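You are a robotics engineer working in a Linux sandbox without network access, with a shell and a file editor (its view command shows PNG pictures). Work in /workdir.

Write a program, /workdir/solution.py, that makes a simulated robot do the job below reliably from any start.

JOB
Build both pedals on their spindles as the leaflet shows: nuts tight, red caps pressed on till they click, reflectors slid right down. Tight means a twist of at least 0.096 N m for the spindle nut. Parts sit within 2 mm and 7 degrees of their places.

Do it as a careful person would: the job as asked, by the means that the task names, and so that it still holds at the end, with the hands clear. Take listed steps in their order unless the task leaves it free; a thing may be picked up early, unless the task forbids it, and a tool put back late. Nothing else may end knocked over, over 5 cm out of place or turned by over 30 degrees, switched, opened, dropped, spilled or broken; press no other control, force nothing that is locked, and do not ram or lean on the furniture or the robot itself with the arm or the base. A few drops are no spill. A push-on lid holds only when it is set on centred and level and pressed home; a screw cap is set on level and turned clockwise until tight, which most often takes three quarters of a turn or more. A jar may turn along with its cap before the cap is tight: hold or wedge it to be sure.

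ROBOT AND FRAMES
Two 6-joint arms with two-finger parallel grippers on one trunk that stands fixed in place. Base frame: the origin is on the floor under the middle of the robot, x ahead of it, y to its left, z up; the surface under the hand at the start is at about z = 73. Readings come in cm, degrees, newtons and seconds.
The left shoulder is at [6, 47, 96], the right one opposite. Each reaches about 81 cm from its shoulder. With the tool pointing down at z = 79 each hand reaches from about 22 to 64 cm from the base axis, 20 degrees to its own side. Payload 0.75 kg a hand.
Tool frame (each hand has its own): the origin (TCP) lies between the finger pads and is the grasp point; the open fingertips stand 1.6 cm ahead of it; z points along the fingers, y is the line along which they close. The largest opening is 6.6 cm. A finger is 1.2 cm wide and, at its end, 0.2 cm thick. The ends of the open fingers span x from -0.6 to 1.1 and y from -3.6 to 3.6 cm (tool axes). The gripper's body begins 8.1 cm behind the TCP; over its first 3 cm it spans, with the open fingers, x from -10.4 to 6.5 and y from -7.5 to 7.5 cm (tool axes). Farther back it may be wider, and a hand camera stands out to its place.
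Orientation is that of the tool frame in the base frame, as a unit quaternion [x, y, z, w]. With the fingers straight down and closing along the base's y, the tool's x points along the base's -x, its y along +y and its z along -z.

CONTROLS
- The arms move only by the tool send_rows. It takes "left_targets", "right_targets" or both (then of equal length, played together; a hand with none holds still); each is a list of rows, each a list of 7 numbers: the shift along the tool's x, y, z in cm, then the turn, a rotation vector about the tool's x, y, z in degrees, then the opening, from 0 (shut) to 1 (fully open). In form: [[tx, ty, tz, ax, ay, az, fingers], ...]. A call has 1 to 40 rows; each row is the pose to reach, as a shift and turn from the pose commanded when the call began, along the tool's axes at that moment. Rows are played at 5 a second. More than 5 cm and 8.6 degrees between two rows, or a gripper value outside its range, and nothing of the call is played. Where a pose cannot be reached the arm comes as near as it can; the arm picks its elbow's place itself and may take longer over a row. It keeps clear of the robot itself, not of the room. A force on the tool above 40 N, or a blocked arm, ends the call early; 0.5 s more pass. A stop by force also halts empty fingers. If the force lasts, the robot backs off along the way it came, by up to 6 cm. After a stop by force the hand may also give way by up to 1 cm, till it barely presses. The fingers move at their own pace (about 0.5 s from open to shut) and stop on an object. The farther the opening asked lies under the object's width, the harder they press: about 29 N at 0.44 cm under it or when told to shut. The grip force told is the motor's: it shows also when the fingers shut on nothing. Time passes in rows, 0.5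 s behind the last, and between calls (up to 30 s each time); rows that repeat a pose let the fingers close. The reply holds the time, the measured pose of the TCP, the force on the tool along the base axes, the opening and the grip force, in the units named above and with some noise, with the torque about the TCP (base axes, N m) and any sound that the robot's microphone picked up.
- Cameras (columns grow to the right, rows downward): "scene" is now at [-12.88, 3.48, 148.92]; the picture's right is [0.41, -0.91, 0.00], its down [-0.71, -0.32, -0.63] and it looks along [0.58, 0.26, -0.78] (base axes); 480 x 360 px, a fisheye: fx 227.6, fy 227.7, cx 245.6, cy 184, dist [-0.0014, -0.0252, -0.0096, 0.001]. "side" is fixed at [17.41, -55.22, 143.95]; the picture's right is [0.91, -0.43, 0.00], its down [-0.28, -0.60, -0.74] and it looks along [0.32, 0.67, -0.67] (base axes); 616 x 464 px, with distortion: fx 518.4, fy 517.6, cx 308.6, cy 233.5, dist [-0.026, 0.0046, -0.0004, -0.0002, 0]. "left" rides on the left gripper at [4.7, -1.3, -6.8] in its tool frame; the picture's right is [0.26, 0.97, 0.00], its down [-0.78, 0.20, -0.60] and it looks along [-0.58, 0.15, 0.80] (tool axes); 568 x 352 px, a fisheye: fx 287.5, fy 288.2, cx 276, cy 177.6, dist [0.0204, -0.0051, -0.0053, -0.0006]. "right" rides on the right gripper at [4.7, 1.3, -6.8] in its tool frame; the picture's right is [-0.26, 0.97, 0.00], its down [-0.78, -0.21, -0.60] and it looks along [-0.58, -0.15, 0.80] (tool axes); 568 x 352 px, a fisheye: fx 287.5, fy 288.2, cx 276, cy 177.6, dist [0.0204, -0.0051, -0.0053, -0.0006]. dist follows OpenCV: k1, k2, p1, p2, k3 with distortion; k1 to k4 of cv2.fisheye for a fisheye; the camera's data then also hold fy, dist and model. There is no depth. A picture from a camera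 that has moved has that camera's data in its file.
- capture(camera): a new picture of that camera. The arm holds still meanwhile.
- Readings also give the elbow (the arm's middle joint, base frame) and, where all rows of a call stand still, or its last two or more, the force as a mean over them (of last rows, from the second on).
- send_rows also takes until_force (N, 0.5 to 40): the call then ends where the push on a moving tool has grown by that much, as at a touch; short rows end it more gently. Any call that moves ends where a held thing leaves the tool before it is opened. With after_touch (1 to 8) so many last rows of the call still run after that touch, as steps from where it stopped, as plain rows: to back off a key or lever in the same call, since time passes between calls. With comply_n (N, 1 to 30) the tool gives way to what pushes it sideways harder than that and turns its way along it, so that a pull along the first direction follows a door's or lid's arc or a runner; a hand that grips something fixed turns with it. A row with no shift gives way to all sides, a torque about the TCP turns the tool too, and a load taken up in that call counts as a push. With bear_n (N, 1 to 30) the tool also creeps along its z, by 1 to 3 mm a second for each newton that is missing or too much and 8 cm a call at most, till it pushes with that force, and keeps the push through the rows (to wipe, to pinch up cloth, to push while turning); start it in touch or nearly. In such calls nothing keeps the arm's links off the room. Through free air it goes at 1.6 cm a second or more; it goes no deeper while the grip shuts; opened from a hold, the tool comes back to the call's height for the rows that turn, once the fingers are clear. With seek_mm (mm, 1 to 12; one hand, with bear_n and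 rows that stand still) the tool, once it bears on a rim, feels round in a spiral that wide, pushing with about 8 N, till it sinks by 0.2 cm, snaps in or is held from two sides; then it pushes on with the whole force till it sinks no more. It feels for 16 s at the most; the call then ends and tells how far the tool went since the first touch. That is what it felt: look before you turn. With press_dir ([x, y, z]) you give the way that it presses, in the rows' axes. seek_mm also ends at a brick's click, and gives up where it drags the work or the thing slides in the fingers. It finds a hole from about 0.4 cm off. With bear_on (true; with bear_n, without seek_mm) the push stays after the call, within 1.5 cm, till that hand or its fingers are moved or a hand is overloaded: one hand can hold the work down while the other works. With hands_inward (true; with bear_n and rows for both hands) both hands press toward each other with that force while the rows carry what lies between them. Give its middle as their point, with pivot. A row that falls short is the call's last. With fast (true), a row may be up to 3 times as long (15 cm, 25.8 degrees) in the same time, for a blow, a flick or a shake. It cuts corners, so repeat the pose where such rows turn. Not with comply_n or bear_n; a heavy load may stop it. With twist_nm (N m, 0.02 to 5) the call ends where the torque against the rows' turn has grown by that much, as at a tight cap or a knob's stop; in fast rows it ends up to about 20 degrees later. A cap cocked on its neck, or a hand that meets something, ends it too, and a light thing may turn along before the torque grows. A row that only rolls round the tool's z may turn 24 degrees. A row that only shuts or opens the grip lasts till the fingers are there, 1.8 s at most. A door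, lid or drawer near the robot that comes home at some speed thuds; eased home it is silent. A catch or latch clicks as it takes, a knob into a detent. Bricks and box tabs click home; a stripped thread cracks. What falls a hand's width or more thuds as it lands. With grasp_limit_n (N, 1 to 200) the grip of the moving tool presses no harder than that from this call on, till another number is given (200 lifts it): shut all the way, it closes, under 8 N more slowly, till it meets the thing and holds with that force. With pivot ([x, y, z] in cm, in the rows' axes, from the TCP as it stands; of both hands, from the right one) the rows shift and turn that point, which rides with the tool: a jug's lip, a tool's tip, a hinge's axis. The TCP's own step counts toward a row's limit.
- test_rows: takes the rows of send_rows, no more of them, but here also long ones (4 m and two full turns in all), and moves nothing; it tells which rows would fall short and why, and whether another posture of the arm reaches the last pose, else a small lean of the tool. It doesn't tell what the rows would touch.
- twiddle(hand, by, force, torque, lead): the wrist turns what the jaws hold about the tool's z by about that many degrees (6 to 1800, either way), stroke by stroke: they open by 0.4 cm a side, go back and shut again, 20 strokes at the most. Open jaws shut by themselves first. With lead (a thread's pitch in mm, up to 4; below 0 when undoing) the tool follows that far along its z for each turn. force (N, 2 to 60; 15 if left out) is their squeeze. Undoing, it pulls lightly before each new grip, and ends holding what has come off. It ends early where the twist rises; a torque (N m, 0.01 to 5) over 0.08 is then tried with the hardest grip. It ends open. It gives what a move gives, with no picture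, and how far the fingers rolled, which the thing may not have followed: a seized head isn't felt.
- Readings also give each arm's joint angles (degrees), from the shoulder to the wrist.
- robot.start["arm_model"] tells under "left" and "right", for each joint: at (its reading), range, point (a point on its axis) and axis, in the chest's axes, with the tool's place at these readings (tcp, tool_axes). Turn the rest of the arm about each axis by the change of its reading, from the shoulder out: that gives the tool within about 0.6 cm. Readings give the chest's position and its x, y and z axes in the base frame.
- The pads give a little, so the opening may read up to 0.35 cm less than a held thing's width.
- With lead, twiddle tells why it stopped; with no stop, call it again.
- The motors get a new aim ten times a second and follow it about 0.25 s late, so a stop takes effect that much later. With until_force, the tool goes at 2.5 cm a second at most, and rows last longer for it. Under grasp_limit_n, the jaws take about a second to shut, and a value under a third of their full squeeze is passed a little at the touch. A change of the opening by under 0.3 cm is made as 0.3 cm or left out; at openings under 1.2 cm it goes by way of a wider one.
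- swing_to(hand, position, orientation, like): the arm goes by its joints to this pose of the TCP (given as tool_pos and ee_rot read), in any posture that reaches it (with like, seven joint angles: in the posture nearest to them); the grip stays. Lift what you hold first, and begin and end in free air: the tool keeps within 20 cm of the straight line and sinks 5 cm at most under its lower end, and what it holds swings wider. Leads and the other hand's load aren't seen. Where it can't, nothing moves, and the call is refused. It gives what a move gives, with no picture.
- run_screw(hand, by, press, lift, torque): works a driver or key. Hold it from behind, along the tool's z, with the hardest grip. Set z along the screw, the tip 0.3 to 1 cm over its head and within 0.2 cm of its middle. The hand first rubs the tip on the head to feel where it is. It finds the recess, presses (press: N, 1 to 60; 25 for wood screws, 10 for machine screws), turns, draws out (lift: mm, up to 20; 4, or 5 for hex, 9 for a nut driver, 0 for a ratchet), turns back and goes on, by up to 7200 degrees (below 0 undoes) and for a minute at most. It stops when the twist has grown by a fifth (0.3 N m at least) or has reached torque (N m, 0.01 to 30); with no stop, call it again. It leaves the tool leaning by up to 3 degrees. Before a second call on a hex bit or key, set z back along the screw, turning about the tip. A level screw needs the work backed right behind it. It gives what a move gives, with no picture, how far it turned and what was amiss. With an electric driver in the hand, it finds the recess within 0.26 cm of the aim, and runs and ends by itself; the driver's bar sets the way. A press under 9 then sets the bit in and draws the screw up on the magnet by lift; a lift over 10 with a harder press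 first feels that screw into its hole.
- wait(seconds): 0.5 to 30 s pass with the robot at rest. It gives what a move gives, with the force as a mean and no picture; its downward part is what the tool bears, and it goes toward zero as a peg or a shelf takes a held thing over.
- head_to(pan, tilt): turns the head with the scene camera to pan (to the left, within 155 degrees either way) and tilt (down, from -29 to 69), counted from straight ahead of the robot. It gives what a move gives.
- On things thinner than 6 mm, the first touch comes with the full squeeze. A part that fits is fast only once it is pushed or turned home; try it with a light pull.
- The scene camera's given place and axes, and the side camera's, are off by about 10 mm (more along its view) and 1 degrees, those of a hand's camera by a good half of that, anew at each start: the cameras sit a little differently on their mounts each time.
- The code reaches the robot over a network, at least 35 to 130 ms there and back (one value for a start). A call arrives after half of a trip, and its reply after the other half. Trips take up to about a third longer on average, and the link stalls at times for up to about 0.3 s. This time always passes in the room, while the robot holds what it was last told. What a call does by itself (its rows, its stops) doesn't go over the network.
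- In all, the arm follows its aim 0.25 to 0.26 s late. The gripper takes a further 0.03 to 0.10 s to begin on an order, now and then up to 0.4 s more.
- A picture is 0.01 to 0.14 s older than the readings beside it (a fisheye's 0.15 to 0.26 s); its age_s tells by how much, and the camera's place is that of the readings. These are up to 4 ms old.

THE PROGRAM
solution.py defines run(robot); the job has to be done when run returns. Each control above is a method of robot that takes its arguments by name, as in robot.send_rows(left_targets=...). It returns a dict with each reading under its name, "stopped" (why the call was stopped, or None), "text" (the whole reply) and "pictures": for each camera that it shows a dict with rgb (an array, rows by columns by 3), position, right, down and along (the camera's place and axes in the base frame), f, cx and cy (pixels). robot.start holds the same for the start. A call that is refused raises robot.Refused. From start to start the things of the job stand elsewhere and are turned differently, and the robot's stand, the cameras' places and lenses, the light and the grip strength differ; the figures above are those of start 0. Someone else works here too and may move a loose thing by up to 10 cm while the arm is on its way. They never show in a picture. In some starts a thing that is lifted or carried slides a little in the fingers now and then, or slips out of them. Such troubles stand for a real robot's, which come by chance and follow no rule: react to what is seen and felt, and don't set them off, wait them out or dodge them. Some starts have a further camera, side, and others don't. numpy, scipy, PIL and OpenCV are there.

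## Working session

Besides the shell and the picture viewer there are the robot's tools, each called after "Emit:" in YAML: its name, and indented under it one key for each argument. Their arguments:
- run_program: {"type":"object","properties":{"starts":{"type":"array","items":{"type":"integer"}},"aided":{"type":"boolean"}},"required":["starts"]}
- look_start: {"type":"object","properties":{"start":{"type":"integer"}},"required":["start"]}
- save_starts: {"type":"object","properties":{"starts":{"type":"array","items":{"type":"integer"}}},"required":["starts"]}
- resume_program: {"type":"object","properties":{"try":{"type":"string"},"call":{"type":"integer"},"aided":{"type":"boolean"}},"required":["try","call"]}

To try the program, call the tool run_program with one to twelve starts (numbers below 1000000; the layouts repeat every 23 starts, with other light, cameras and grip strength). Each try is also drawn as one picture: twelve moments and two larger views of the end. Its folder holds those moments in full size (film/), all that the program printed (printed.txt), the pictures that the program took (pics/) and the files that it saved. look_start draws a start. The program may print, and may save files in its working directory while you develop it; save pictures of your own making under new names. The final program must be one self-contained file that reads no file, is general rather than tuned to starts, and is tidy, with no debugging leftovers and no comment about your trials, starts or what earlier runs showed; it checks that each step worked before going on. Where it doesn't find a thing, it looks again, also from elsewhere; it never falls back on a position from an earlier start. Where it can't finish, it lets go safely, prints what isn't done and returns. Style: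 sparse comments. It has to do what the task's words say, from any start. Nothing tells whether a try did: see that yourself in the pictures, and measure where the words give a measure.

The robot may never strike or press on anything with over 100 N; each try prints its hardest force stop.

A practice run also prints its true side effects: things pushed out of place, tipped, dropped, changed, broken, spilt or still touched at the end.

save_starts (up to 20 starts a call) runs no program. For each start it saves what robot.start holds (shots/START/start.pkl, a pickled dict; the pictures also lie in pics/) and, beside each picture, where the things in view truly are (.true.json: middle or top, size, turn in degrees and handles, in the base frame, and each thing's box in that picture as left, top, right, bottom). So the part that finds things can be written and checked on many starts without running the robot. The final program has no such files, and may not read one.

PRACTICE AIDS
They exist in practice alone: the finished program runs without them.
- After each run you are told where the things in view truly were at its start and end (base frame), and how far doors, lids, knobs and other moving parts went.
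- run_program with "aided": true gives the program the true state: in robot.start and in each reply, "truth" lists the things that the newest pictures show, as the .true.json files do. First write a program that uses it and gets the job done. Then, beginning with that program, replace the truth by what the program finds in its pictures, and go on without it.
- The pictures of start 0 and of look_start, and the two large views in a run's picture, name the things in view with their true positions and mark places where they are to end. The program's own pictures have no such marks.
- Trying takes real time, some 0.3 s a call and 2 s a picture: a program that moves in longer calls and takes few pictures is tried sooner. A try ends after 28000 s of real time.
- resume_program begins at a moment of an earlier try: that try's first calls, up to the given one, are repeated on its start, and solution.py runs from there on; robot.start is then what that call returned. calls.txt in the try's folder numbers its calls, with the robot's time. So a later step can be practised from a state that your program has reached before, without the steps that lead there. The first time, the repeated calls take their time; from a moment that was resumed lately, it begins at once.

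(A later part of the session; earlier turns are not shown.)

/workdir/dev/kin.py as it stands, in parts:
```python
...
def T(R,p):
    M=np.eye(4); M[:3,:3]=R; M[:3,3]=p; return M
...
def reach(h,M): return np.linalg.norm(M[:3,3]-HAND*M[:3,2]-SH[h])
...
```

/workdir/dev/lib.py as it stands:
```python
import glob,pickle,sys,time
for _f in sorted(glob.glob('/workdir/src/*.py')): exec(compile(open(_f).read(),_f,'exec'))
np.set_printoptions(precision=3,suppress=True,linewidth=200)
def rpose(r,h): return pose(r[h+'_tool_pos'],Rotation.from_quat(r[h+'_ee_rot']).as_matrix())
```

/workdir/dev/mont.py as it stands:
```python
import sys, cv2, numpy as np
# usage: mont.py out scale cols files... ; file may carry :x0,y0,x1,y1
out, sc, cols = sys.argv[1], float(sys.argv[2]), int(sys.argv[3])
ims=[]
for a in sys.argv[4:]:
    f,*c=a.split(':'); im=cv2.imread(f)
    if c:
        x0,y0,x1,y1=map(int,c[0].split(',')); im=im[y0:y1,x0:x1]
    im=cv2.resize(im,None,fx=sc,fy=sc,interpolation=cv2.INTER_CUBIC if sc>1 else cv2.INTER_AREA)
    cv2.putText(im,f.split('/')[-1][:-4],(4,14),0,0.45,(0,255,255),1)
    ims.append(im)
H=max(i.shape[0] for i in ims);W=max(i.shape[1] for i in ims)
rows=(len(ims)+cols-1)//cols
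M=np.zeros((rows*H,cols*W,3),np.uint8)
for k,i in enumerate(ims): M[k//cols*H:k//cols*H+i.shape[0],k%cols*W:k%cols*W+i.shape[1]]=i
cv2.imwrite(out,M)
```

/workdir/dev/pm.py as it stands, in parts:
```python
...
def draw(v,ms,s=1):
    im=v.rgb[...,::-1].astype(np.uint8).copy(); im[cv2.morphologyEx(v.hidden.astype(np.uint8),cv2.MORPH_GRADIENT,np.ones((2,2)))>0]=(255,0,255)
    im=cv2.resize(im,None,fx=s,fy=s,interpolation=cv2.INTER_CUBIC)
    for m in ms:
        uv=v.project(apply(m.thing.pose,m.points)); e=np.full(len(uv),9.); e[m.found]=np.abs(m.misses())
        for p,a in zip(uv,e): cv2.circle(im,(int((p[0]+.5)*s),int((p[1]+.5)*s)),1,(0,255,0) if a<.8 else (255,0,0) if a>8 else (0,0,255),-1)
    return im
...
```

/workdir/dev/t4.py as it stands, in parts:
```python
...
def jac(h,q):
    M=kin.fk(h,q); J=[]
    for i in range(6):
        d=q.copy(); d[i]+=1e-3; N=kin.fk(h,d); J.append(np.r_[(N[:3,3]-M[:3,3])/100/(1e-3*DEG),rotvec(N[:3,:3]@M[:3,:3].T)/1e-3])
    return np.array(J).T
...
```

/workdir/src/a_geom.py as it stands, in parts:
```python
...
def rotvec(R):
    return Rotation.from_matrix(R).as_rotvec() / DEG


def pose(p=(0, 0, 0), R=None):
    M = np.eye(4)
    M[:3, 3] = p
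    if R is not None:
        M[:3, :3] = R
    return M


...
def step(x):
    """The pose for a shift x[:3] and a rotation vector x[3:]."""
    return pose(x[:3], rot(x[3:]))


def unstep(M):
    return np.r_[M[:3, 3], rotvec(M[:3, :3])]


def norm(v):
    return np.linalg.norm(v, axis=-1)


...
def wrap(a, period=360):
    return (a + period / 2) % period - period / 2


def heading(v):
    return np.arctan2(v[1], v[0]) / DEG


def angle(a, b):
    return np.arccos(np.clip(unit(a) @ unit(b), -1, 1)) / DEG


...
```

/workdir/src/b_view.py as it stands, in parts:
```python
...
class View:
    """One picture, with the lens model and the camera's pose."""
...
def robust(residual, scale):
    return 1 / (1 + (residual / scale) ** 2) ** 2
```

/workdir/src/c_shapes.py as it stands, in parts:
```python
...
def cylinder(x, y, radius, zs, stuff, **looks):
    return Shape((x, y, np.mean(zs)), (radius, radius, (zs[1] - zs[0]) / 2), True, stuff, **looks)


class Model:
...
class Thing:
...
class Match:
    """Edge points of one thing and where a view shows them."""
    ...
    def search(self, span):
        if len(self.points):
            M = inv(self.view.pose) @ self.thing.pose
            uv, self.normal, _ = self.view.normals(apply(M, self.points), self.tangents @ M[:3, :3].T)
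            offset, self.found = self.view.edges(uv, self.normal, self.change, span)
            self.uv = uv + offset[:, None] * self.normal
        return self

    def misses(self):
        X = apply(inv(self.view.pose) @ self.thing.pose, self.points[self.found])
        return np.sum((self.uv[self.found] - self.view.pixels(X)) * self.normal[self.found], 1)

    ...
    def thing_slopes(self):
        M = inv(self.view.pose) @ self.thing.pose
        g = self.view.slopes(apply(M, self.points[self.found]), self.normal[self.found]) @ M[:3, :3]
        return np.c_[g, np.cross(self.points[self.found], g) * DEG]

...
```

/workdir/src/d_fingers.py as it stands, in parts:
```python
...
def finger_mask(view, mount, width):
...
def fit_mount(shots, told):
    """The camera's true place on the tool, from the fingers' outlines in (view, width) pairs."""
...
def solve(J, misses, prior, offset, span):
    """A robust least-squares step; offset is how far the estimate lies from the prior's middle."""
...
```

```bash
cd /workdir
sed -i 's/^GAMMA = .*/GAMMA = 2.2/' src/b_view.py
cat > src/e_parts.py <<'E'
SPINDLE_Y, SEAT, TIP = 6.2, 2.75, 10.8
HEIGHT = {"body": 7.0, "bearing": 0.6, "nut": 0.9, "cap": 2.2, "reflector": 5.6}
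RADIUS = {"body": 1.25, "bearing": 0.95, "nut": 0.88, "cap": 1.3}
BOARD = box((-17.5, 13.5), (-40, 40), (TABLE, 0), "rim", top="wood")
SLOT_X = 3.93


def jig_model():
    shapes = [BOARD, box((-4.51, 4.51), (-10.46, 10.46), (0, 1.4), "slate", top="green"),
              box((-16.98, -15.31), (-4.5, 4.5), (0, 0.02), "paper"),
              box((15, 34), (-24, 24), (TABLE, 0.5), "none", traced=False),
              box((19, 34), (-24, 24), (0.5, 9), "none", traced=False),
              box((24, 34), (-24, 24), (9, 26), "none", traced=False)]
    for s in (1, -1):
        shapes += [cylinder(0, s * SPINDLE_Y, 0.895, (1.4, SEAT), "steel"),
                   cylinder(0, s * SPINDLE_Y, 0.55, (SEAT, 5), "none", traced=False),
                   cylinder(0, s * SPINDLE_Y, 0.44, (5, 9.7), "none", traced=False),
                   cylinder(0, s * SPINDLE_Y, 0.385, (9.7, TIP), "steel"),
                   cylinder(7.55, s * 21.54, 0.55, (0, 2.1), "peg"), cylinder(-3, s * 16.5, 0.71, (0, 0.8), "peg")]
        shapes += [box((-5.31, -2.69), (s * y - 0.885, s * y + 0.885), (0, 1.37), "peg") for y in (24.5, 30)]
    return Model(shapes)


def body_model():
    shapes = [cylinder(0, 0, 1.25, (0, 6.45), "black"), cylinder(0, 0, 1.11, (6.45, 7), "black")]
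    for s in (1, -1):
        shapes += [box((s, s * 3.25), (-0.8, 0.8), zs, "black") for zs in ((5.4, 6.1), (0.32, 1.12))]
        shapes += [box((s * 3.25, s * 3.62), (-1.145, 1.145), (0.3, 6.1), "black"),
                   box((s * 3.62, s * 4.35), (-1.145, 1.145), (0.3, 0.6), "black")]
        shapes += [box((s * 3.62, s * 4.35), (t * 0.69, t * 1.145), (0.3, 6.1), "black") for t in (1, -1)]
    return Model(shapes)


MODELS = {
    "jig": jig_model(),
    "body": body_model(),
    "bearing": Model([cylinder(0, 0, 0.92, (0, 0.6), "none", top="shine",
                               rings=((0.83, "blue"), (0.58, "shine"), (0.42, "none")))]),
    "nut": Model([cylinder(0, 0, 0.88, (0, 0.85), "brass", rings=((0.45, "none"),))]),
    "cap": Model([cylinder(0, 0, 1.3, (0, 2.02), "red")]),
    "reflector": Model([box((-0.265, 0.265), (-0.665, 0.665), (0, 5.6), "amber")]),
}
E
cat > src/f_arm.py <<'E'
UPPER_ARM, FOREARM, WRIST = np.array([5.955, 0, 30]), 30.0, 19.97
LOWEST, HIGHEST = np.array([-170, -95, 28, -170, 12, -174.5]), np.array([170, 69, 170, 170, 124, 174.5])
MARGIN = np.array([0, 2, 2, 2, 2, 2])
OPENING = 6.6
# Joint offsets, their share that grows with reach, the board's place, and what is left at the tool.
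SPREAD = np.r_[np.full(6, 2.0), 0.5, 0.5, 0.5, 1.0, 1.0, 0.5, np.full(3, 0.12), np.full(3, 0.25)]


class Arm:
    """One arm: kinematics, the error of its readings, and moves that allow for the joints' friction."""

    def __init__(self, robot, name):
        self.robot, self.name, self.side = robot, name, 1 if name == "left" else -1
        self.shoulder = np.add(robot.start["arm_model"][name]["point"][1], robot.start["chest position"])
        self.read(robot.start)
        self.lens = inv(self.fk(self.q)) @ View(robot.start["pictures"][name]).told
        self.mount, self.board = self.lens, np.zeros(3)
        self.error, self.cover, self.seen_at = np.zeros(len(SPREAD)), np.diag(SPREAD ** 2), self.q
        self.lead = np.array([[-0.18, -2.8, -0.6, -0.3, -0.4, -0.35], [0.18, -0.45, 0.1, 0.3, 0.2, 0.35]])
        self.command, self.opening = None, self.width / OPENING
        self.held = self.grip = None

    def read(self, reply):
        joints = np.delete(reply[self.name + "_joint angles"], 2)
        self.q = self.ik(pose(reply[self.name + "_tool_pos"], self.fk(joints)[:3, :3]), joints)
        self.width, self.force = reply[self.name + "_width"], np.array(reply[self.name + "_force"])
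        self.reply = reply

    def links(self, q):
        turn = rz(-self.side * q[0])
        elbow = self.shoulder + turn @ ry(q[1]) @ UPPER_ARM
        forearm = turn @ ry(q[1] + q[2] - 90)
        return elbow, elbow + FOREARM * forearm[:, 0], forearm

    def fk(self, q):
        _, wrist, forearm = self.links(q)
        R = forearm @ rx(-self.side * q[3]) @ ry(q[4]) @ rx(-self.side * q[5]) @ ry(90)
        return pose(wrist + WRIST * R[:, 2], R)

    def ik(self, M, otherwise=None):
        w = M[:3, 3] - WRIST * M[:3, 2] - self.shoulder
        d, upper = norm(w), norm(UPPER_ARM)
        if not 10 < d < upper + FOREARM - 0.02:
            return otherwise
        rise = np.arcsin(w[2] / d)
        lean = 90 - (rise + np.arccos((upper ** 2 + d * d - FOREARM ** 2) / (2 * upper * d))) / DEG
        drop = (np.arccos((FOREARM ** 2 + d * d - upper ** 2) / (2 * FOREARM * d)) - rise) / DEG
        W = (rz(heading(w)) @ ry(drop)).T @ M[:3, :3] @ ry(-90)
        q1 = lean - heading(UPPER_ARM[[2, 0]])
        return np.array([-self.side * heading(w), q1, drop + 90 - q1, -self.side * heading((-W[2, 0], W[1, 0])),
                         angle(W[:, 0], EX), -self.side * heading((W[0, 2], W[0, 1]))])

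    def offsets(self, q, error):
        levers = np.sin((np.cumsum(q[[1, 2, 4]]) + [11, 0, 0]) * DEG)
        sag = np.cumsum(levers[::-1])[::-1] / [3, 2, 1] * error[6:9]
        return error[:6] + [0, sag[0], sag[1], 0, sag[2], 0]

    def tool(self, q=None, error=None):
        """Where the tool truly is at these readings."""
        q, error = self.q if q is None else q, self.error if error is None else error
        return pose(-self.board - error[9:12]) @ self.fk(q + self.offsets(q, error)) @ step(error[12:])

    def joints(self, M, margin=1.0):
        """The readings at which the tool truly is at M, or None out of reach."""
        q = self.ik(pose(self.board + self.error[9:12]) @ M @ inv(step(self.error[12:])))
        if q is not None:
            q = q - self.offsets(q - self.error[:6], self.error)
            if np.all(q >= LOWEST + margin * MARGIN) and np.all(q <= HIGHEST - margin * MARGIN):
                return q

    def camera_slopes(self):
        here = inv(self.tool() @ self.mount)
        return np.array([unstep(here @ self.tool(error=self.error + e) @ self.mount)
                         for e in 1e-3 * np.eye(len(SPREAD))]).T / 1e-3

    def age(self):
        """What was learnt about the error at the tool fades as the arm moves on."""
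        keep = np.ones(len(SPREAD))
        keep[12:] = 0.9 * np.exp(-norm(self.q - self.seen_at) / 25)
        self.error, self.seen_at = self.error * keep, self.q
        self.cover = self.cover * np.outer(keep, keep) + np.diag((1 - keep ** 2) * SPREAD ** 2)

    def learn(self, camera, information):
        A = self.camera_slopes()
        gain = np.linalg.solve(np.linalg.inv(self.cover) + A.T @ information @ A, A.T @ information)
        self.error = self.error + gain @ unstep(inv(self.tool() @ self.mount) @ camera)
        self.cover = (np.eye(len(SPREAD)) - gain @ A) @ self.cover

    def sync(self):
        """Makes the commanded pose known again."""
        self.command = np.clip(self.q + self.lead.mean(0), LOWEST, HIGHEST)
        M = self.fk(self.command)
        self.read(self.robot.swing_to(hand=self.name, position=M[:3, 3].tolist(),
                                      orientation=Rotation.from_matrix(M[:3, :3]).as_quat().tolist(),
                                      like=np.insert(self.command, 2, 0).tolist()))

    def play(self, commands, **options):
        """Sends joint commands as rows. False if the robot stopped on the way."""
        for first in range(0, len(commands), 40):
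            part = np.clip(commands[first:first + 40], LOWEST - [0, 5, 4, 4, 4, 0.4], HIGHEST + [0, 0.9, 4, 4, 1.9, 0.4])
            start = inv(self.fk(self.command))
            rows = [unstep(start @ self.fk(q)).tolist() + [float(self.opening)] for q in part]
            self.read(self.robot.send_rows(**{self.name + "_targets": rows}, **options))
            self.command = part[-1]
            if self.reply["stopped"]:
                print(self.name, "arm stopped:", self.reply["stopped"])
                self.sync()
                return False
        return True

    def between(self, a, b, speed):
        """Joint commands from a to b in steps of at most this many cm and 1.7 times as many degrees."""
        marks = [self.fk(a + (b - a) * s) for s in np.linspace(0, 1, 9)]
        moves = np.array([unstep(inv(M) @ N) for M, N in zip(marks, marks[1:])])
        n = 8 * max(norm(moves[:, :3]).max() / speed, norm(moves[:, 3:]).max() / (1.7 * speed))
        return [a + (b - a) * s for s in np.linspace(0, 1, int(n) + 2)[1:]]

    def follow(self, path, speed=4.0, load=0, **options):
        """Leads the joints through these readings, each one ahead by its friction."""
        commands, last, start = [self.command], self.q, self.q
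        for q in path:
            push = np.clip((q - last) / [0.03, 0.04, 0.06, 0.12, 0.1, 0.25], -1, 1)
            lead = self.lead.mean(0) + push * np.diff(self.lead, axis=0)[0] / 2
            commands += self.between(commands[-1], q + lead + load, speed)
            start, last = last, q
        if not self.play(commands[1:], **options):
            return False
        if not np.any(load):
            for j in np.flatnonzero(np.abs(push) == 1):
                miss = np.clip(last[j] - self.q[j], -0.4, 0.4)
                self.lead[int(push[j] > 0), j] += (0.5 if abs(last[j] - start[j]) < 3 else 0.25) * miss
            self.lead = np.clip(self.lead, [[-0.35, -4.0, -1.2, -0.6, -0.8, -0.7], [0.05, -1.0, -0.3, 0.1, 0, 0.1]],
                                [[-0.05, -1.8, -0.3, -0.1, -0.15, -0.1], [0.35, 0.2, 0.6, 0.6, 0.6, 0.7]])
        return True

    def rest(self, rows=1, **options):
        """Holds still, with each joint in the middle of its friction."""
        return self.play(self.between(self.command, self.q + self.lead.mean(0), 4)
                         + [self.q + self.lead.mean(0)] * (rows - 1), **options)

    def settle(self, M, within, tries=8):
        """Brings the tool to M: within this much sideways and twice as much in height."""
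        for _ in range(tries):
            miss = M[:3, 3] - self.tool()[:3, 3]
            turn = norm(rotvec(M[:3, :3] @ self.tool()[:3, :3].T))
            if norm(miss * [1, 1, 0.5]) < within and turn < 0.6 + 5 * within:
                return True
            q = self.joints(M, 0)
            if q is None or not self.follow([q]):
                return False
        return False

    def jaws(self, width, **options):
        self.opening = float(np.clip(width / OPENING, 0, 1))
        return self.rest(3, **options)
E
cat > src/g_bench.py <<'E'
class Bench:
    """What stands where, kept up to date from the pictures."""

    def __init__(self, robot):
        self.robot = robot
        self.arms = [Arm(robot, name) for name in HANDS]
        self.jig = Thing("jig", MODELS["jig"], np.eye(4))
        self.things = [self.jig]
        self.steady = [self.jig]

    def add(self, kind, M):
        self.things.append(Thing(kind, MODELS[kind], M))
        return self.things[-1]

    def carry(self):
        for arm in self.arms:
            if arm.held:
                arm.held.pose = arm.tool() @ arm.grip

    def snap(self, arm):
        view = View(self.robot.capture(camera=arm.name)["pictures"][arm.name])
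        arm.q = arm.ik(view.told @ inv(arm.lens), arm.q)
        return view

    def look(self, arm, view=None):
        """Takes a picture and finds the camera's place in it from the things that stand still."""
        if view is None:
            arm.rest()
            view = self.snap(arm)
        view.hidden = finger_mask(view, arm.mount, arm.width)
        arm.age()
        guess = view.pose = arm.tool() @ arm.mount
        A = arm.camera_slopes()
        cover = A @ arm.cover @ A.T
        prior = 4 * np.linalg.inv(cover)
        doubt = 5 * np.sqrt(np.trace(cover[3:, 3:])) + 15 * np.sqrt(np.trace(cover[:3, :3]))
        for span in [s for s in (45, 30, 20, 13, 8, 5) if s < 3 * doubt] + [4, 3]:
            if arm.held:
                arm.held.pose = view.pose @ inv(arm.mount) @ arm.grip
            matches = [Match(view, thing, self.things).search(span) for thing in self.steady]
            J = np.vstack([m.camera_slopes() for m in matches])
            x, left = solve(J, np.concatenate([m.misses() for m in matches]), prior,
                            unstep(inv(guess) @ view.pose), span)
            view.pose = view.pose @ step(x)
        view.matches = matches
        view.support = np.sum(np.abs(left) < 1) / max(sum(len(m.points) for m in matches), 40)
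        if view.support > 0.35:
            arm.learn(view.pose, J.T @ (J * robust(left, 1.2)[:, None]) / 4)
        view.pose = arm.tool() @ arm.mount
        self.carry()
        return view

    def fit(self, thing, views, spread, spans=(12, 8, 5, 4, 3)):
        """Refines a thing's pose; spread gives the doubt in it along and about the board's axes.

        Returns the share of its edges that agree with the views.
        """
        guess = thing.pose
        R = np.kron(np.eye(2), guess[:3, :3])
        prior = R.T @ np.diag(2 / np.square(spread)) @ R
        for span in spans:
            matches = [Match(view, thing, self.things, 2.5).search(span) for view in views]
            x, left = solve(np.vstack([m.thing_slopes() for m in matches]),
                            np.concatenate([m.misses() for m in matches]), prior,
                            unstep(inv(guess) @ thing.pose), span)
            thing.pose = thing.pose @ step(x)
        thing.matches = matches
        return np.sum(np.abs(left) < 1.2) / max(sum(len(m.points) for m in matches), 12)

    def calibrate(self, arm):
        shots = []
        for width in (OPENING, 3.2):
            arm.jaws(width)
            shots.append((self.snap(arm), arm.width))
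        arm.mount, support = fit_mount(shots, arm.lens)
        self.look(arm, shots[-1][0])
        return support
E
cat > dev/ex.py <<'E'
# helpers for aided experiments
from lib import *
from pm import draw,sheet,wire,around
KIND={'pedal body':'body','pedal bearing':'bearing','spindle nut':'nut','dust cap':'cap','amber reflector':'reflector'}
class Spy:
    def __init__(s,robot): s.r=robot; s.start=robot.start; s.Refused=robot.Refused; s.truth=robot.start.get('truth'); s.n=0
    def __getattr__(s,name):
        def f(**k):
            r=getattr(s.r,name)(**k); s.n+=1
            if 'truth' in r: s.truth=r['truth']
            t=r.get('text','')
            extra=[l for l in t.split('\n') if l and not l.startswith(('time','left_','right_','chest','head'))]
            if extra and name!='capture': print('   #',s.n,name,extra)
            return r
        return f
def setup(robot):
    robot=Spy(robot); b=Bench(robot); tr=robot.start['truth']
    y0=np.mean([t['centre'][1] for t in tr if t['name']=='pedal bearing']); b.O=np.array([58.5,y0,74.2])
    for a in b.arms: a.board=b.O
    for t in tr:
        if t['name'] in KIND:
            k=KIND[t['name']]; R=rz(t['yaw'])@rx(t['tilt']); th=b.add(k,pose(np.array(t['centre'])-b.O-R[:,2]*HEIGHT[k]/2,R))
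            if k in('bearing','reflector'): b.steady.append(th)
    return robot,b
def near(b,kind,p): return min((t for t in b.things if t.kind==kind),key=lambda t:norm(t.at-p))
def truth(b,kind,p):
    L=[t for t in b.robot.truth if KIND.get(t['name'])==kind]
    if not L: return None
    t=min(L,key=lambda t:norm(np.array(t['centre'])-b.O-p)); return np.round(np.array(t['centre'])-b.O,2).tolist(),'yaw',t['yaw'],'tilt',t['tilt'],np.round(np.array(t['foot_top_z'])-74.2,2).tolist()
def radial(arm,p): return heading(np.asarray(p)+arm.board-arm.shoulder)
def go(arm,M,speed=4):
    q=arm.joints(M); assert q is not None,('unreachable',M[:3,3]); return arm.follow([q],speed)
def line(arm,M,speed=1.5,**k):
    A=arm.tool(); x=unstep(inv(A)@M); n=int(max(norm(x[:3])/1.5,norm(x[3:])/4))+1
    path=[arm.joints(A@step(x*s),0) for s in np.linspace(0,1,n+1)[1:]]; assert all(q is not None for q in path),'line unreachable'
    return arm.follow(path,speed,**k)
N=[0]
def show(b,v,extra=(),name=None,s=2):
    N[0]+=1; cv2.imwrite(f'v{N[0]:03d}_{name or ""}.png',draw(v,list(v.matches)+[m for t in extra for m in t.matches if m.view is v],s))
    pickle.dump((v.rgb.astype(np.uint8),v.pose,v.hidden,[(t.kind,t.pose) for t in b.things]),open(f'v{N[0]:03d}.pkl','wb'))
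E
cat > solution.py <<'E'
import sys; sys.path.insert(0,'/workdir/dev')
from ex import *
def run(robot):
    robot,b=setup(robot); arm=b.arms[1]; arm.sync()
    def P(p,daz,tilt,flip): return pose(p,aim(radial(arm,p)+daz,tilt,flip))
    go(arm,P((-14,-18,22),-25,25,True)); print('cal',b.calibrate(arm),unstep(inv(arm.lens)@arm.mount))
    body=near(b,'body',(8,-20,0)); print('body',body.at,heading(body.pose[:,0]))
    def look(name,things=()):
        g=arm.tool(); t=time.time(); v=b.look(arm); d=arm.tool()[:3,3]-g[:3,3]
        s=[round(b.fit(t,[v],(1,1,.02,.1,.1,10)),2) for t in things]
        print(robot.n,name,'sup %.2f'%v.support,'shift',d,s,[(t.at.round(2),round(heading(t.pose[:,0]),1)) for t in things]); show(b,v,things,name); return v
    for p,daz,tilt in (((-6,-15,19),20,35),((-2,-12,19),-20,40)):
        go(arm,P(p,daz,tilt,True)); look('survey',[body])
    yaw=heading(body.pose[:,0]); az=radial(arm,body.at); yaw=az+wrap(yaw-az,180); print('daz',yaw-az)
    if abs(yaw-az)<10: yaw=az+10*np.sign(yaw-az)
    if abs(yaw-az)>30: yaw=az+30*np.sign(yaw-az)
    arm.jaws(5.5)
    for dz,dx in ((10.5,0),(8,-3.9),(9,-6)):
        p=body.at+[0,0,dz]+rz(az+wrap(heading(body.pose[:,0])-az,180))@[dx,0,0]
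        for tilt in range(35,60,2):
            M=pose(p,aim(yaw,tilt,True))
            if arm.joints(M) is not None: break
        go(arm,M,2); n=robot.n; ok=arm.settle(M,0.03,12); print('settle',ok,robot.n-n,tilt,arm.lead.round(2).tolist()); look('close',[body])
    print('err',arm.error.round(2))
    line(arm,pose((0,0,8))@arm.tool())
    go(arm,P((-12,-6,14),20,35,True)); look('x')
    M=P((-11,-6,3.5),20,35,True); line(arm,M); arm.jaws(0); look('low')
    for z in (2.2,1.8,1.4,1.0,0.6):
        M[2,3]=z; arm.follow([arm.joints(M)]); print(z,arm.tool()[:3,3],arm.force)
    c0=arm.command.copy()
    for k in range(1,9):
        arm.play([c0+[0,0.5*k,0,0,0,0]]*3); print('sh',0.5*k,'e',(arm.command-arm.q).round(2),arm.tool()[:3,3].round(2),arm.reply['right_mean force'],arm.reply['right_moment'])
        if norm(arm.force)>25: break
    print('q',arm.q); arm.lead0=arm.lead; g=arm.tool(); v=b.look(arm,b.snap(arm)); print('pressed shift',unstep(inv(g)@arm.tool()),arm.tool()[:3,3]); show(b,v,(),'pressed')
    M[2,3]=6; line(arm,M); look('end')
E
```

```text
(no output)
```

Emit:
run_program:
  starts: [0,1]
  aided: true

```text
start 0: the program ran to its end; ended at 107 s after 81 calls; force stops 0; side effects: none; picture: runs/007_start0/film.png
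truly, at the start (base frame, cm): pedal body middle [65.6, 16.8, 77.7], turned 28.0 degrees; pedal bearing middle [55.5, 16.0, 75.3], turned -90.0 degrees; amber reflector middle [54.5, 24.0, 77.0], turned -90.0 degrees; amber reflector middle [54.5, 29.5, 77.0], turned -90.0 degrees; pedal body middle [64.7, -15.7, 77.7], turned 19.0 degrees; pedal bearing middle [55.5, -17.0, 75.3], turned -90.0 degrees; amber reflector middle [54.5, -25.0, 77.0], turned -90.0 degrees; amber reflector middle [54.5, -30.5, 77.0], turned -90.0 degrees; spindle nut middle [42.9, 14.9, 74.6], turned 28.0 degrees; dust cap middle [36.8, 20.6, 74.1], turned -153.0 degrees; spindle nut middle [47.0, -17.0, 74.6], turned -90.0 degrees; dust cap middle [41.9, -23.9, 75.3], turned -177.0 degrees; blue nipple driver middle [36.2, 49.0, 79.6], turned -90.0 degrees; rim plug middle [25.3, 47.6, 75.2], turned -90.0 degrees; driver holder middle [36.0, 49.0, 75.3], turned -90.0 degrees; rim plug middle [21.7, 47.6, 75.2], turned -90.0 degrees
truly, at the end (base frame, cm): pedal body middle [65.6, 16.8, 77.7], turned 28.0 degrees; pedal bearing middle [55.5, 16.0, 75.3], turned -90.0 degrees; amber reflector middle [54.5, 24.0, 77.0], turned -90.0 degrees; amber reflector middle [54.5, 29.5, 77.0], turned -90.0 degrees; pedal body middle [64.7, -15.7, 77.7], turned 19.0 degrees; pedal bearing middle [55.5, -17.0, 75.3], turned -90.0 degrees; amber reflector middle [54.5, -25.0, 77.0], turned -90.0 degrees; amber reflector middle [54.5, -30.5, 77.0], turned -90.0 degrees; spindle nut middle [42.9, 14.9, 74.6], turned 28.0 degrees; dust cap middle [36.8, 20.6, 74.1], turned -153.0 degrees; spindle nut middle [47.0, -17.0, 74.6], turned -90.0 degrees; dust cap middle [41.9, -23.9, 75.3], turned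 -177.0 degrees; pedal parts board middle [56.5, -0.5, 74.7], turned -90.0 degrees; pedal holder middle [58.5, -0.5, 79.6], turned -90.0 degrees; blue nipple driver middle [36.2, 49.0, 79.6], turned -90.0 degrees; pedal leaflet middle [83.8, 1.3, 86.3], turned -91.0 degrees
n about the tool's z of: [40.0, -310.0]"]
   # 62 send_rows ["right joints allow a turn about the tool's z of: [40.0, -310.0]"]
63 x sup 0.92 shift [-0.061  0.     0.078] [] []
   # 64 send_rows ["right joints allow a turn about the tool's z of: [50.0, -290.0]"]
   # 65 send_rows ["right joints allow a turn about the tool's z of: [50.0, -290.0]"]
   # 66 send_rows ["right joints allow a turn about the tool's z of: [50.0, -290.0]"]
67 low sup 0.78 shift [ 0.027 -0.045 -0.013] [] []
   # 68 send_rows ["right joints allow a turn about the tool's z of: [60.0, -290.0]"]
2.2 [-10.855  -6.002   2.278] [-3.9 -4.7  3.2]
   # 69 send_rows ["right joints allow a turn about the tool's z of: [60.0, -290.0]"]
1.8 [-10.974  -5.934   1.85 ] [-0.6 -1.2  1.8]
   # 70 send_rows ["right joints allow a turn about the tool's z of: [60.0, -290.0]"]
1.4 [-11.034  -5.906   1.427] [-5.7 -2.5  2.9]
   # 71 send_rows ["right joints allow a turn about the tool's z of: [60.0, -290.0]"]
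1.0 [-10.971  -5.812   1.402] [-1.9 -1.4  9. ]
   # 72 send_rows ["right joints allow a turn about the tool's z of: [60.0, -290.0]"]
0.6 [-10.892  -5.764   1.4  ] [-6.8 -5.8 11.7]
   # 73 send_rows ["right joints allow a turn about the tool's z of: [60.0, -290.0]"]
sh 0.5 e [-0.36  1.   -0.32  0.53 -0.05 -0.86] [-10.7   -5.65   1.4 ] [-8.59, -5.52, 13.91] [0.06, -0.01, -0.04]
   # 74 send_rows ["right joints allow a turn about the tool's z of: [60.0, -290.0]"]
sh 1.0 e [-0.3   1.33  0.    0.67 -0.25 -0.75] [-10.61  -5.6    1.39] [-9.56, -6.65, 16.61] [0.14, -0.03, -0.09]
   # 75 send_rows ["right joints allow a turn about the tool's z of: [60.0, -290.0]"]
sh 1.5 e [-0.26  1.72  0.11 -0.07 -0.22 -0.15] [-10.55  -5.54   1.39] [-9.15, -6.8, 19.29] [0.09, -0.06, -0.08]
   # 76 send_rows ["right joints allow a turn about the tool's z of: [60.0, -290.0]"]
sh 2.0 e [-0.19  2.15  0.17 -0.78 -0.24  0.51] [-10.51  -5.51   1.39] [-9.4, -6.97, 22.54] [0.13, 0.23, 0.05]
   # 77 send_rows ["right joints allow a turn about the tool's z of: [60.0, -290.0]"]
sh 2.5 e [-0.18  2.61  0.26 -0.51 -0.35  0.34] [-10.5   -5.52   1.37] [-10.07, -8.18, 25.12] [0.09, 0.08, 0.09]
q [ 40.163  46.052  87.919  46.715  16.407 113.37 ]
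pressed shift [-0.078  0.052 -0.05   0.013  0.126  0.068] [-10.493  -5.623   1.368]
   # 79 send_rows ["right joints allow a turn about the tool's z of: [50.0, -300.0]"]
   # 80 send_rows ["right joints allow a turn about the tool's z of: [50.0, -300.0]"]
81 end sup 0.75 shift [ 0.037 -0.071 -0.053] [] []

start 1: the program ran to its end; ended at 111 s after 78 calls; force stops 0; side effects: none; picture: runs/007_start1/film.png
truly, at the start (base frame, cm): pedal body middle [67.1, 13.0, 77.7], turned 76.0 degrees; pedal bearing middle [55.5, 11.0, 75.3], turned -90.0 degrees; amber reflector middle [54.5, 19.0, 77.0], turned -90.0 degrees; amber reflector middle [54.5, 24.5, 77.0], turned -90.0 degrees; pedal body middle [69.0, -25.4, 77.7], turned -108.0 degrees; pedal bearing middle [55.5, -22.0, 75.3], turned -90.0 degrees; amber reflector middle [54.5, -30.0, 77.0], turned -90.0 degrees; amber reflector middle [54.5, -35.5, 77.0], turned -90.0 degrees; spindle nut middle [42.8, 1.6, 74.6], turned 107.0 degrees; dust cap middle [39.1, 14.4, 74.1], turned -82.0 degrees; spindle nut middle [47.0, -22.0, 74.6], turned -90.0 degrees; dust cap middle [43.2, -26.7, 75.3], turned -118.0 degrees; blue nipple driver middle [36.2, 44.0, 79.6], turned -90.0 degrees; driver holder middle [36.0, 44.0, 75.3], turned -90.0 degrees; rim plug middle [25.3, 42.6, 75.2], turned -90.0 degrees; rim plug middle [21.7, 42.6, 75.2], turned -90.0 degrees
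truly, at the end (base frame, cm): pedal body middle [67.1, 13.0, 77.7], turned 76.0 degrees; pedal bearing middle [55.5, 11.0, 75.3], turned -90.0 degrees; amber reflector middle [54.5, 19.0, 77.0], turned -90.0 degrees; amber reflector middle [54.5, 24.5, 77.0], turned -90.0 degrees; pedal body middle [69.0, -25.4, 77.7], turned -108.0 degrees; pedal bearing middle [55.5, -22.0, 75.3], turned -90.0 degrees; amber reflector middle [54.5, -30.0, 77.0], turned -90.0 degrees; amber reflector middle [54.5, -35.5, 77.0], turned -90.0 degrees; spindle nut middle [42.8, 1.6, 74.6], turned 107.0 degrees; dust cap middle [39.1, 14.4, 74.1], turned -82.0 degrees; spindle nut middle [47.0, -22.0, 74.6], turned -90.0 degrees; dust cap middle [43.2, -26.7, 75.3], turned -118.0 degrees; pedal parts board middle [56.5, -5.5, 74.7], turned -90.0 degrees; pedal holder middle [58.5, -5.5, 79.6], turned -90.0 degrees; blue nipple driver middle [36.2, 44.0, 79.6], turned -90.0 degrees; driver holder middle [36.0, 44.0, 75.3], turned -90.0 degrees
rn about the tool's z of: [50.0, -290.0]"]
58 close sup 0.74 shift [0.08  0.084 0.083] [np.float64(0.7)] [(array([ 10.56, -19.95,   0.01]), np.float64(-108.2))]
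err [-0.39 -0.03  0.23  0.71 -2.4   2.02  0.11 -0.05 -0.09  0.88  0.03 -0.19 -0.02  0.03  0.08 -0.06 -0.    0.05]
   # 59 send_rows ["right joints allow a turn about the tool's z of: [50.0, -300.0]"]
   # 60 send_rows ["right joints allow a turn about the tool's z of: [40.0, -300.0]"]
   # 61 send_rows ["right joints allow a turn about the tool's z of: [40.0, -300.0]"]
62 x sup 0.88 shift [-0.125  0.141  0.086] [] []
   # 63 send_rows ["right joints allow a turn about the tool's z of: [70.0, -280.0]"]
   # 64 send_rows ["right joints allow a turn about the tool's z of: [70.0, -280.0]"]
   # 65 send_rows ["right joints allow a turn about the tool's z of: [70.0, -280.0]"]
66 low sup 0.79 shift [ 0.039  0.159 -0.065] [] []
   # 67 send_rows ["right joints allow a turn about the tool's z of: [70.0, -280.0]"]
2.2 [-10.995  -6.049   2.343] [ 1.5 -0.2  2.3]
   # 68 send_rows ["right joints allow a turn about the tool's z of: [70.0, -280.0]"]
1.8 [-10.985  -5.966   1.862] [-5.4 -3.1  3.6]
   # 69 send_rows ["right joints allow a turn about the tool's z of: [70.0, -270.0]"]
1.4 [-10.939  -5.988   1.383] [-2.4 -2.9  6.7]
   # 70 send_rows ["right joints allow a turn about the tool's z of: [70.0, -270.0]"]
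1.0 [-10.848  -5.912   1.369] [-8.3 -5.9  8.5]
   # 71 send_rows ["right joints allow a turn about the tool's z of: [70.0, -270.0]"]
0.6 [-10.721  -5.807   1.387] [-3.2 -4.7 12.4]
   # 72 send_rows ["right joints allow a turn about the tool's z of: [70.0, -270.0]"]
sh 0.5 e [ 0.16  1.16  0.17  0.26 -0.29 -0.56] [-10.69  -5.78   1.38] [-4.68, -4.79, 17.67] [0.08, 0.11, 0.1]
   # 73 send_rows ["right joints allow a turn about the tool's z of: [70.0, -270.0]"]
sh 1.0 e [ 0.01  1.62  0.26  0.75  0.06 -1.27] [-10.64  -5.72   1.38] [-5.05, -4.95, 20.82] [0.05, -0.08, -0.03]
   # 74 send_rows ["right joints allow a turn about the tool's z of: [70.0, -270.0]"]
sh 1.5 e [ 0.04  2.08  0.25  0.12  0.07 -0.31] [-10.62  -5.71   1.37] [-8.08, -7.6, 23.23] [-0.04, -0.14, -0.02]
q [35.288 42.727 95.116 58.011 18.684 99.074]
pressed shift [ 0.037 -0.053  0.016  0.063  0.099 -0.061] [-10.648  -5.649   1.382]
   # 76 send_rows ["right joints allow a turn about the tool's z of: [60.0, -290.0]"]
   # 77 send_rows ["right joints allow a turn about the tool's z of: [60.0, -290.0]"]
78 end sup 0.76 shift [0.077 0.044 0.04 ] [] []
```

```bash
cd /workdir; sed -i "s/if l and not l.startswith(('time','left_','right_','chest','head'))\]/if l and not l.startswith(('time','left_','right_','chest','head')) and 'joints allow' not in l]/" dev/ex.py; for s in 0 1; do grep -v "joints allow" runs/007_start$s/printed.txt | head -17; done; python dev/mont.py /tmp/a.png 0.55 2 runs/007_start0/v00[2-57]*.png runs/007_start1/v004*.png
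```

```text
cal 1.0 [ 0.013 -0.511  0.319  0.57  -0.147 -0.545]
body [  6.2 -15.2   0. ] 19.0
10 survey sup 0.94 shift [ 0.076 -0.023  0.016] [np.float64(0.96)] [(array([  6.24, -15.22,   0.  ]), np.float64(19.0))]
14 survey sup 0.93 shift [ 0.078 -0.001  0.117] [np.float64(0.95)] [(array([  6.23, -15.21,   0.  ]), np.float64(19.0))]
daz -9.073042145682663
settle False 12 35 [[-0.15, -3.1, -0.65, -0.17, -0.16, -0.11], [0.2, -0.52, 0.02, 0.13, 0.16, 0.11]]
30 close sup 0.83 shift [ 0.032 -0.168 -0.046] [np.float64(0.74)] [(array([  6.25, -15.26,   0.01]), np.float64(18.6))]
settle True 10 35 [[-0.17, -3.08, -0.88, -0.11, -0.15, -0.34], [0.11, -0.44, 0.02, 0.33, 0.34, 0.1]]
43 close sup 0.72 shift [-0.08  -0.04  -0.011] [np.float64(0.7)] [(array([  6.2 , -15.22,   0.01]), np.float64(18.9))]
settle False 12 35 [[-0.17, -2.98, -0.8, -0.48, -0.18, -0.13], [0.16, -0.24, 0.04, 0.1, 0.25, 0.44]]
58 close sup 0.85 shift [-0.047 -0.086 -0.018] [np.float64(0.91)] [(array([  6.2 , -15.22,   0.01]), np.float64(18.8))]
err [-0.21 -0.12  0.04  1.02  1.77  0.34  0.04 -0.06  0.01 -0.54  0.09  0.05 -0.03 -0.05  0.05  0.02  0.05 -0.07]
63 x sup 0.92 shift [-0.061  0.     0.078] [] []
67 low sup 0.78 shift [ 0.027 -0.045 -0.013] [] []
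2.2 [-10.855  -6.002   2.278] [-3.9 -4.7  3.2]
1.8 [-10.974  -5.934   1.85 ] [-0.6 -1.2  1.8]
1.4 [-11.034  -5.906   1.427] [-5.7 -2.5  2.9]
cal 0.9831932773109243 [ 0.146  0.228  0.137  0.1    0.074 -0.391]
body [ 10.5 -19.9   0. ] -108.0
10 survey sup 0.91 shift [ 0.041 -0.23  -0.151] [np.float64(0.9)] [(array([ 10.57, -19.97,   0.  ]), np.float64(-108.0))]
14 survey sup 0.91 shift [0.107 0.207 0.085] [np.float64(0.8)] [(array([ 10.59, -19.98,   0.  ]), np.float64(-108.3))]
daz 52.85912189365797
settle False 12 35 [[-0.19, -3.59, -0.3, -0.1, -0.71, -0.53], [0.18, -0.47, 0.4, 0.49, 0.2, 0.32]]
32 close sup 0.70 shift [-0.087 -0.023 -0.457] [np.float64(0.65)] [(array([ 10.53, -19.97,   0.  ]), np.float64(-108.4))]
settle False 12 35 [[-0.12, -3.2, -0.72, -0.1, -0.31, -0.31], [0.16, -0.33, 0.12, 0.25, 0.3, 0.27]]
47 close sup 0.70 shift [-0.008  0.157  0.016] [np.float64(0.68)] [(array([ 10.54, -19.96,   0.01]), np.float64(-108.5))]
settle True 8 35 [[-0.15, -3.31, -0.8, -0.1, -0.33, -0.21], [0.2, -0.53, 0.26, 0.39, 0.01, 0.28]]
58 close sup 0.74 shift [0.08  0.084 0.083] [np.float64(0.7)] [(array([ 10.56, -19.95,   0.01]), np.float64(-108.2))]
err [-0.39 -0.03  0.23  0.71 -2.4   2.02  0.11 -0.05 -0.09  0.88  0.03 -0.19 -0.02  0.03  0.08 -0.06 -0.    0.05]
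62 x sup 0.88 shift [-0.125  0.141  0.086] [] []
66 low sup 0.79 shift [ 0.039  0.159 -0.065] [] []
2.2 [-10.995  -6.049   2.343] [ 1.5 -0.2  2.3]
1.8 [-10.985  -5.966   1.862] [-5.4 -3.1  3.6]
1.4 [-10.939  -5.988   1.383] [-2.4 -2.9  6.7]
```

View /tmp/a.png

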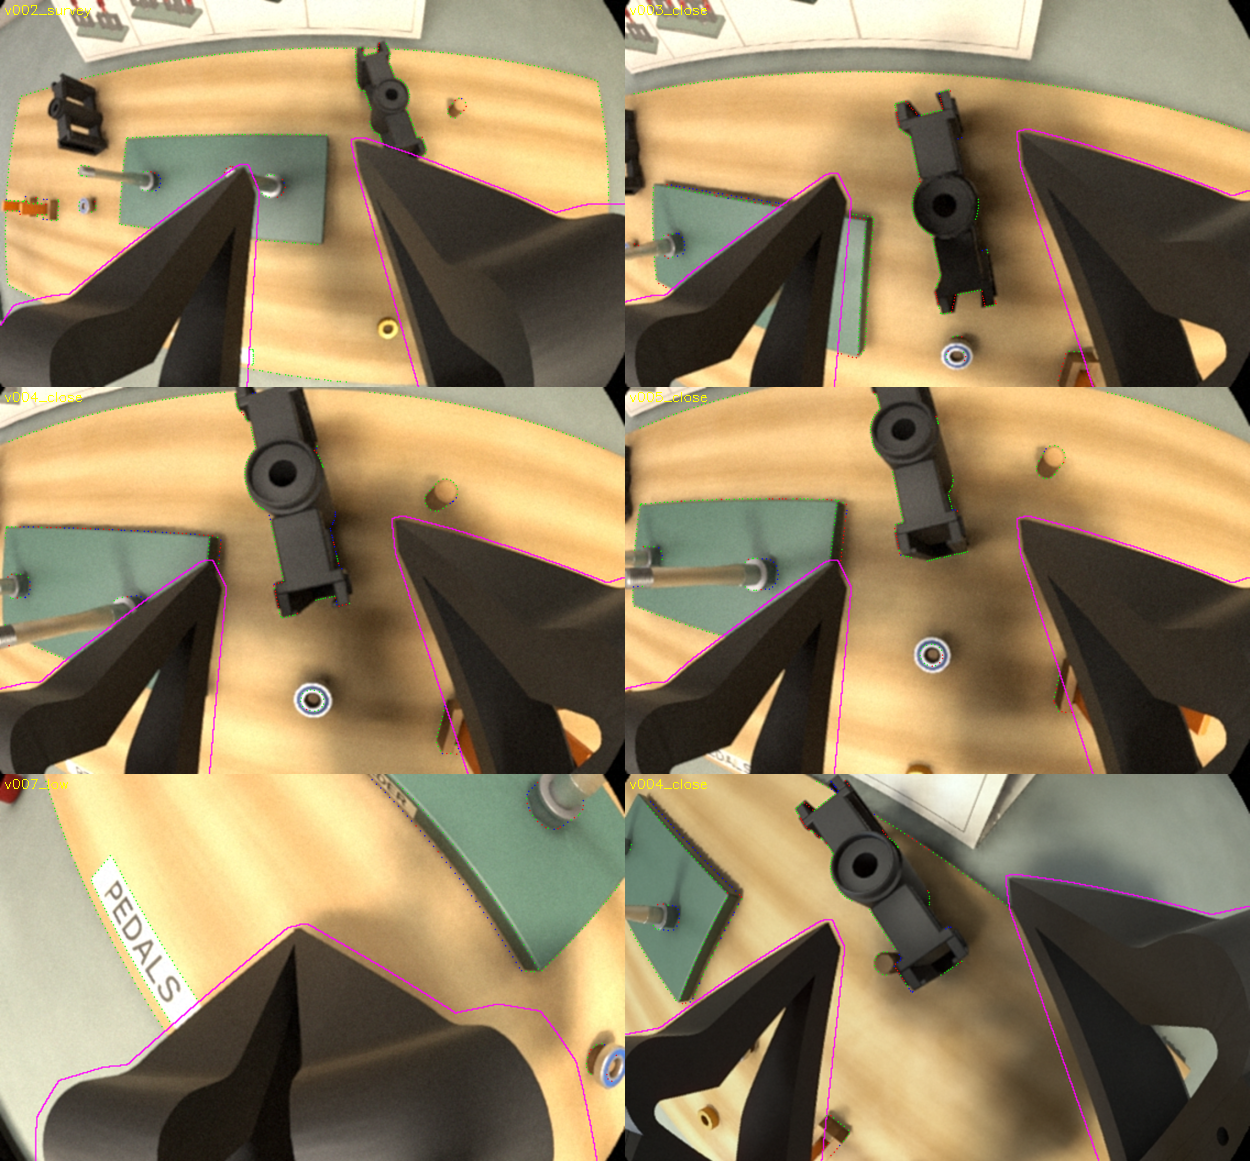

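```bash
cd /workdir; cat > solution.py <<'E'
import sys; sys.path.insert(0,'/workdir/dev')
from ex import *
from t4 import jac
def run(robot):
    robot,b=setup(robot); arm=b.arms[1]; arm.sync()
    def P(p,daz,tilt,flip): return pose(p,aim(radial(arm,p)+daz,tilt,flip))
    go(arm,P((0,-6,16),-20,40,True)); arm.rest(3); c=arm.command.copy(); M0=arm.tool(); q0=arm.q
    def rep(tag):
        r=arm.reply; print(f'{tag:6}',r['time'],(arm.q-q0).round(2),(arm.tool()[:3,3]-M0[:3,3]).round(2),(jac('right',arm.q).T@np.r_[r.get('right_mean force',r['right_force']),r['right_moment']]).round(1))
    for i in range(4): arm.read(robot.wait(seconds=1)); rep('wait')
    for i in range(7): arm.play([c]); rep('zero')
    for i in range(4): arm.play([c]*5); rep('zero5')
    for i in range(7): arm.play([c+[0.001*(i+1),0,0,0,0,0]]); rep('tiny')
    for i in range(10): arm.play([c+[0.6*(i%2),0,0,0,0,0]]); rep('AB')
    for i in range(8): arm.play([c+[0.6*(i%2),0,0,0,0,0]]*4); rep('AB4')
E
```

```text
(no output)
```

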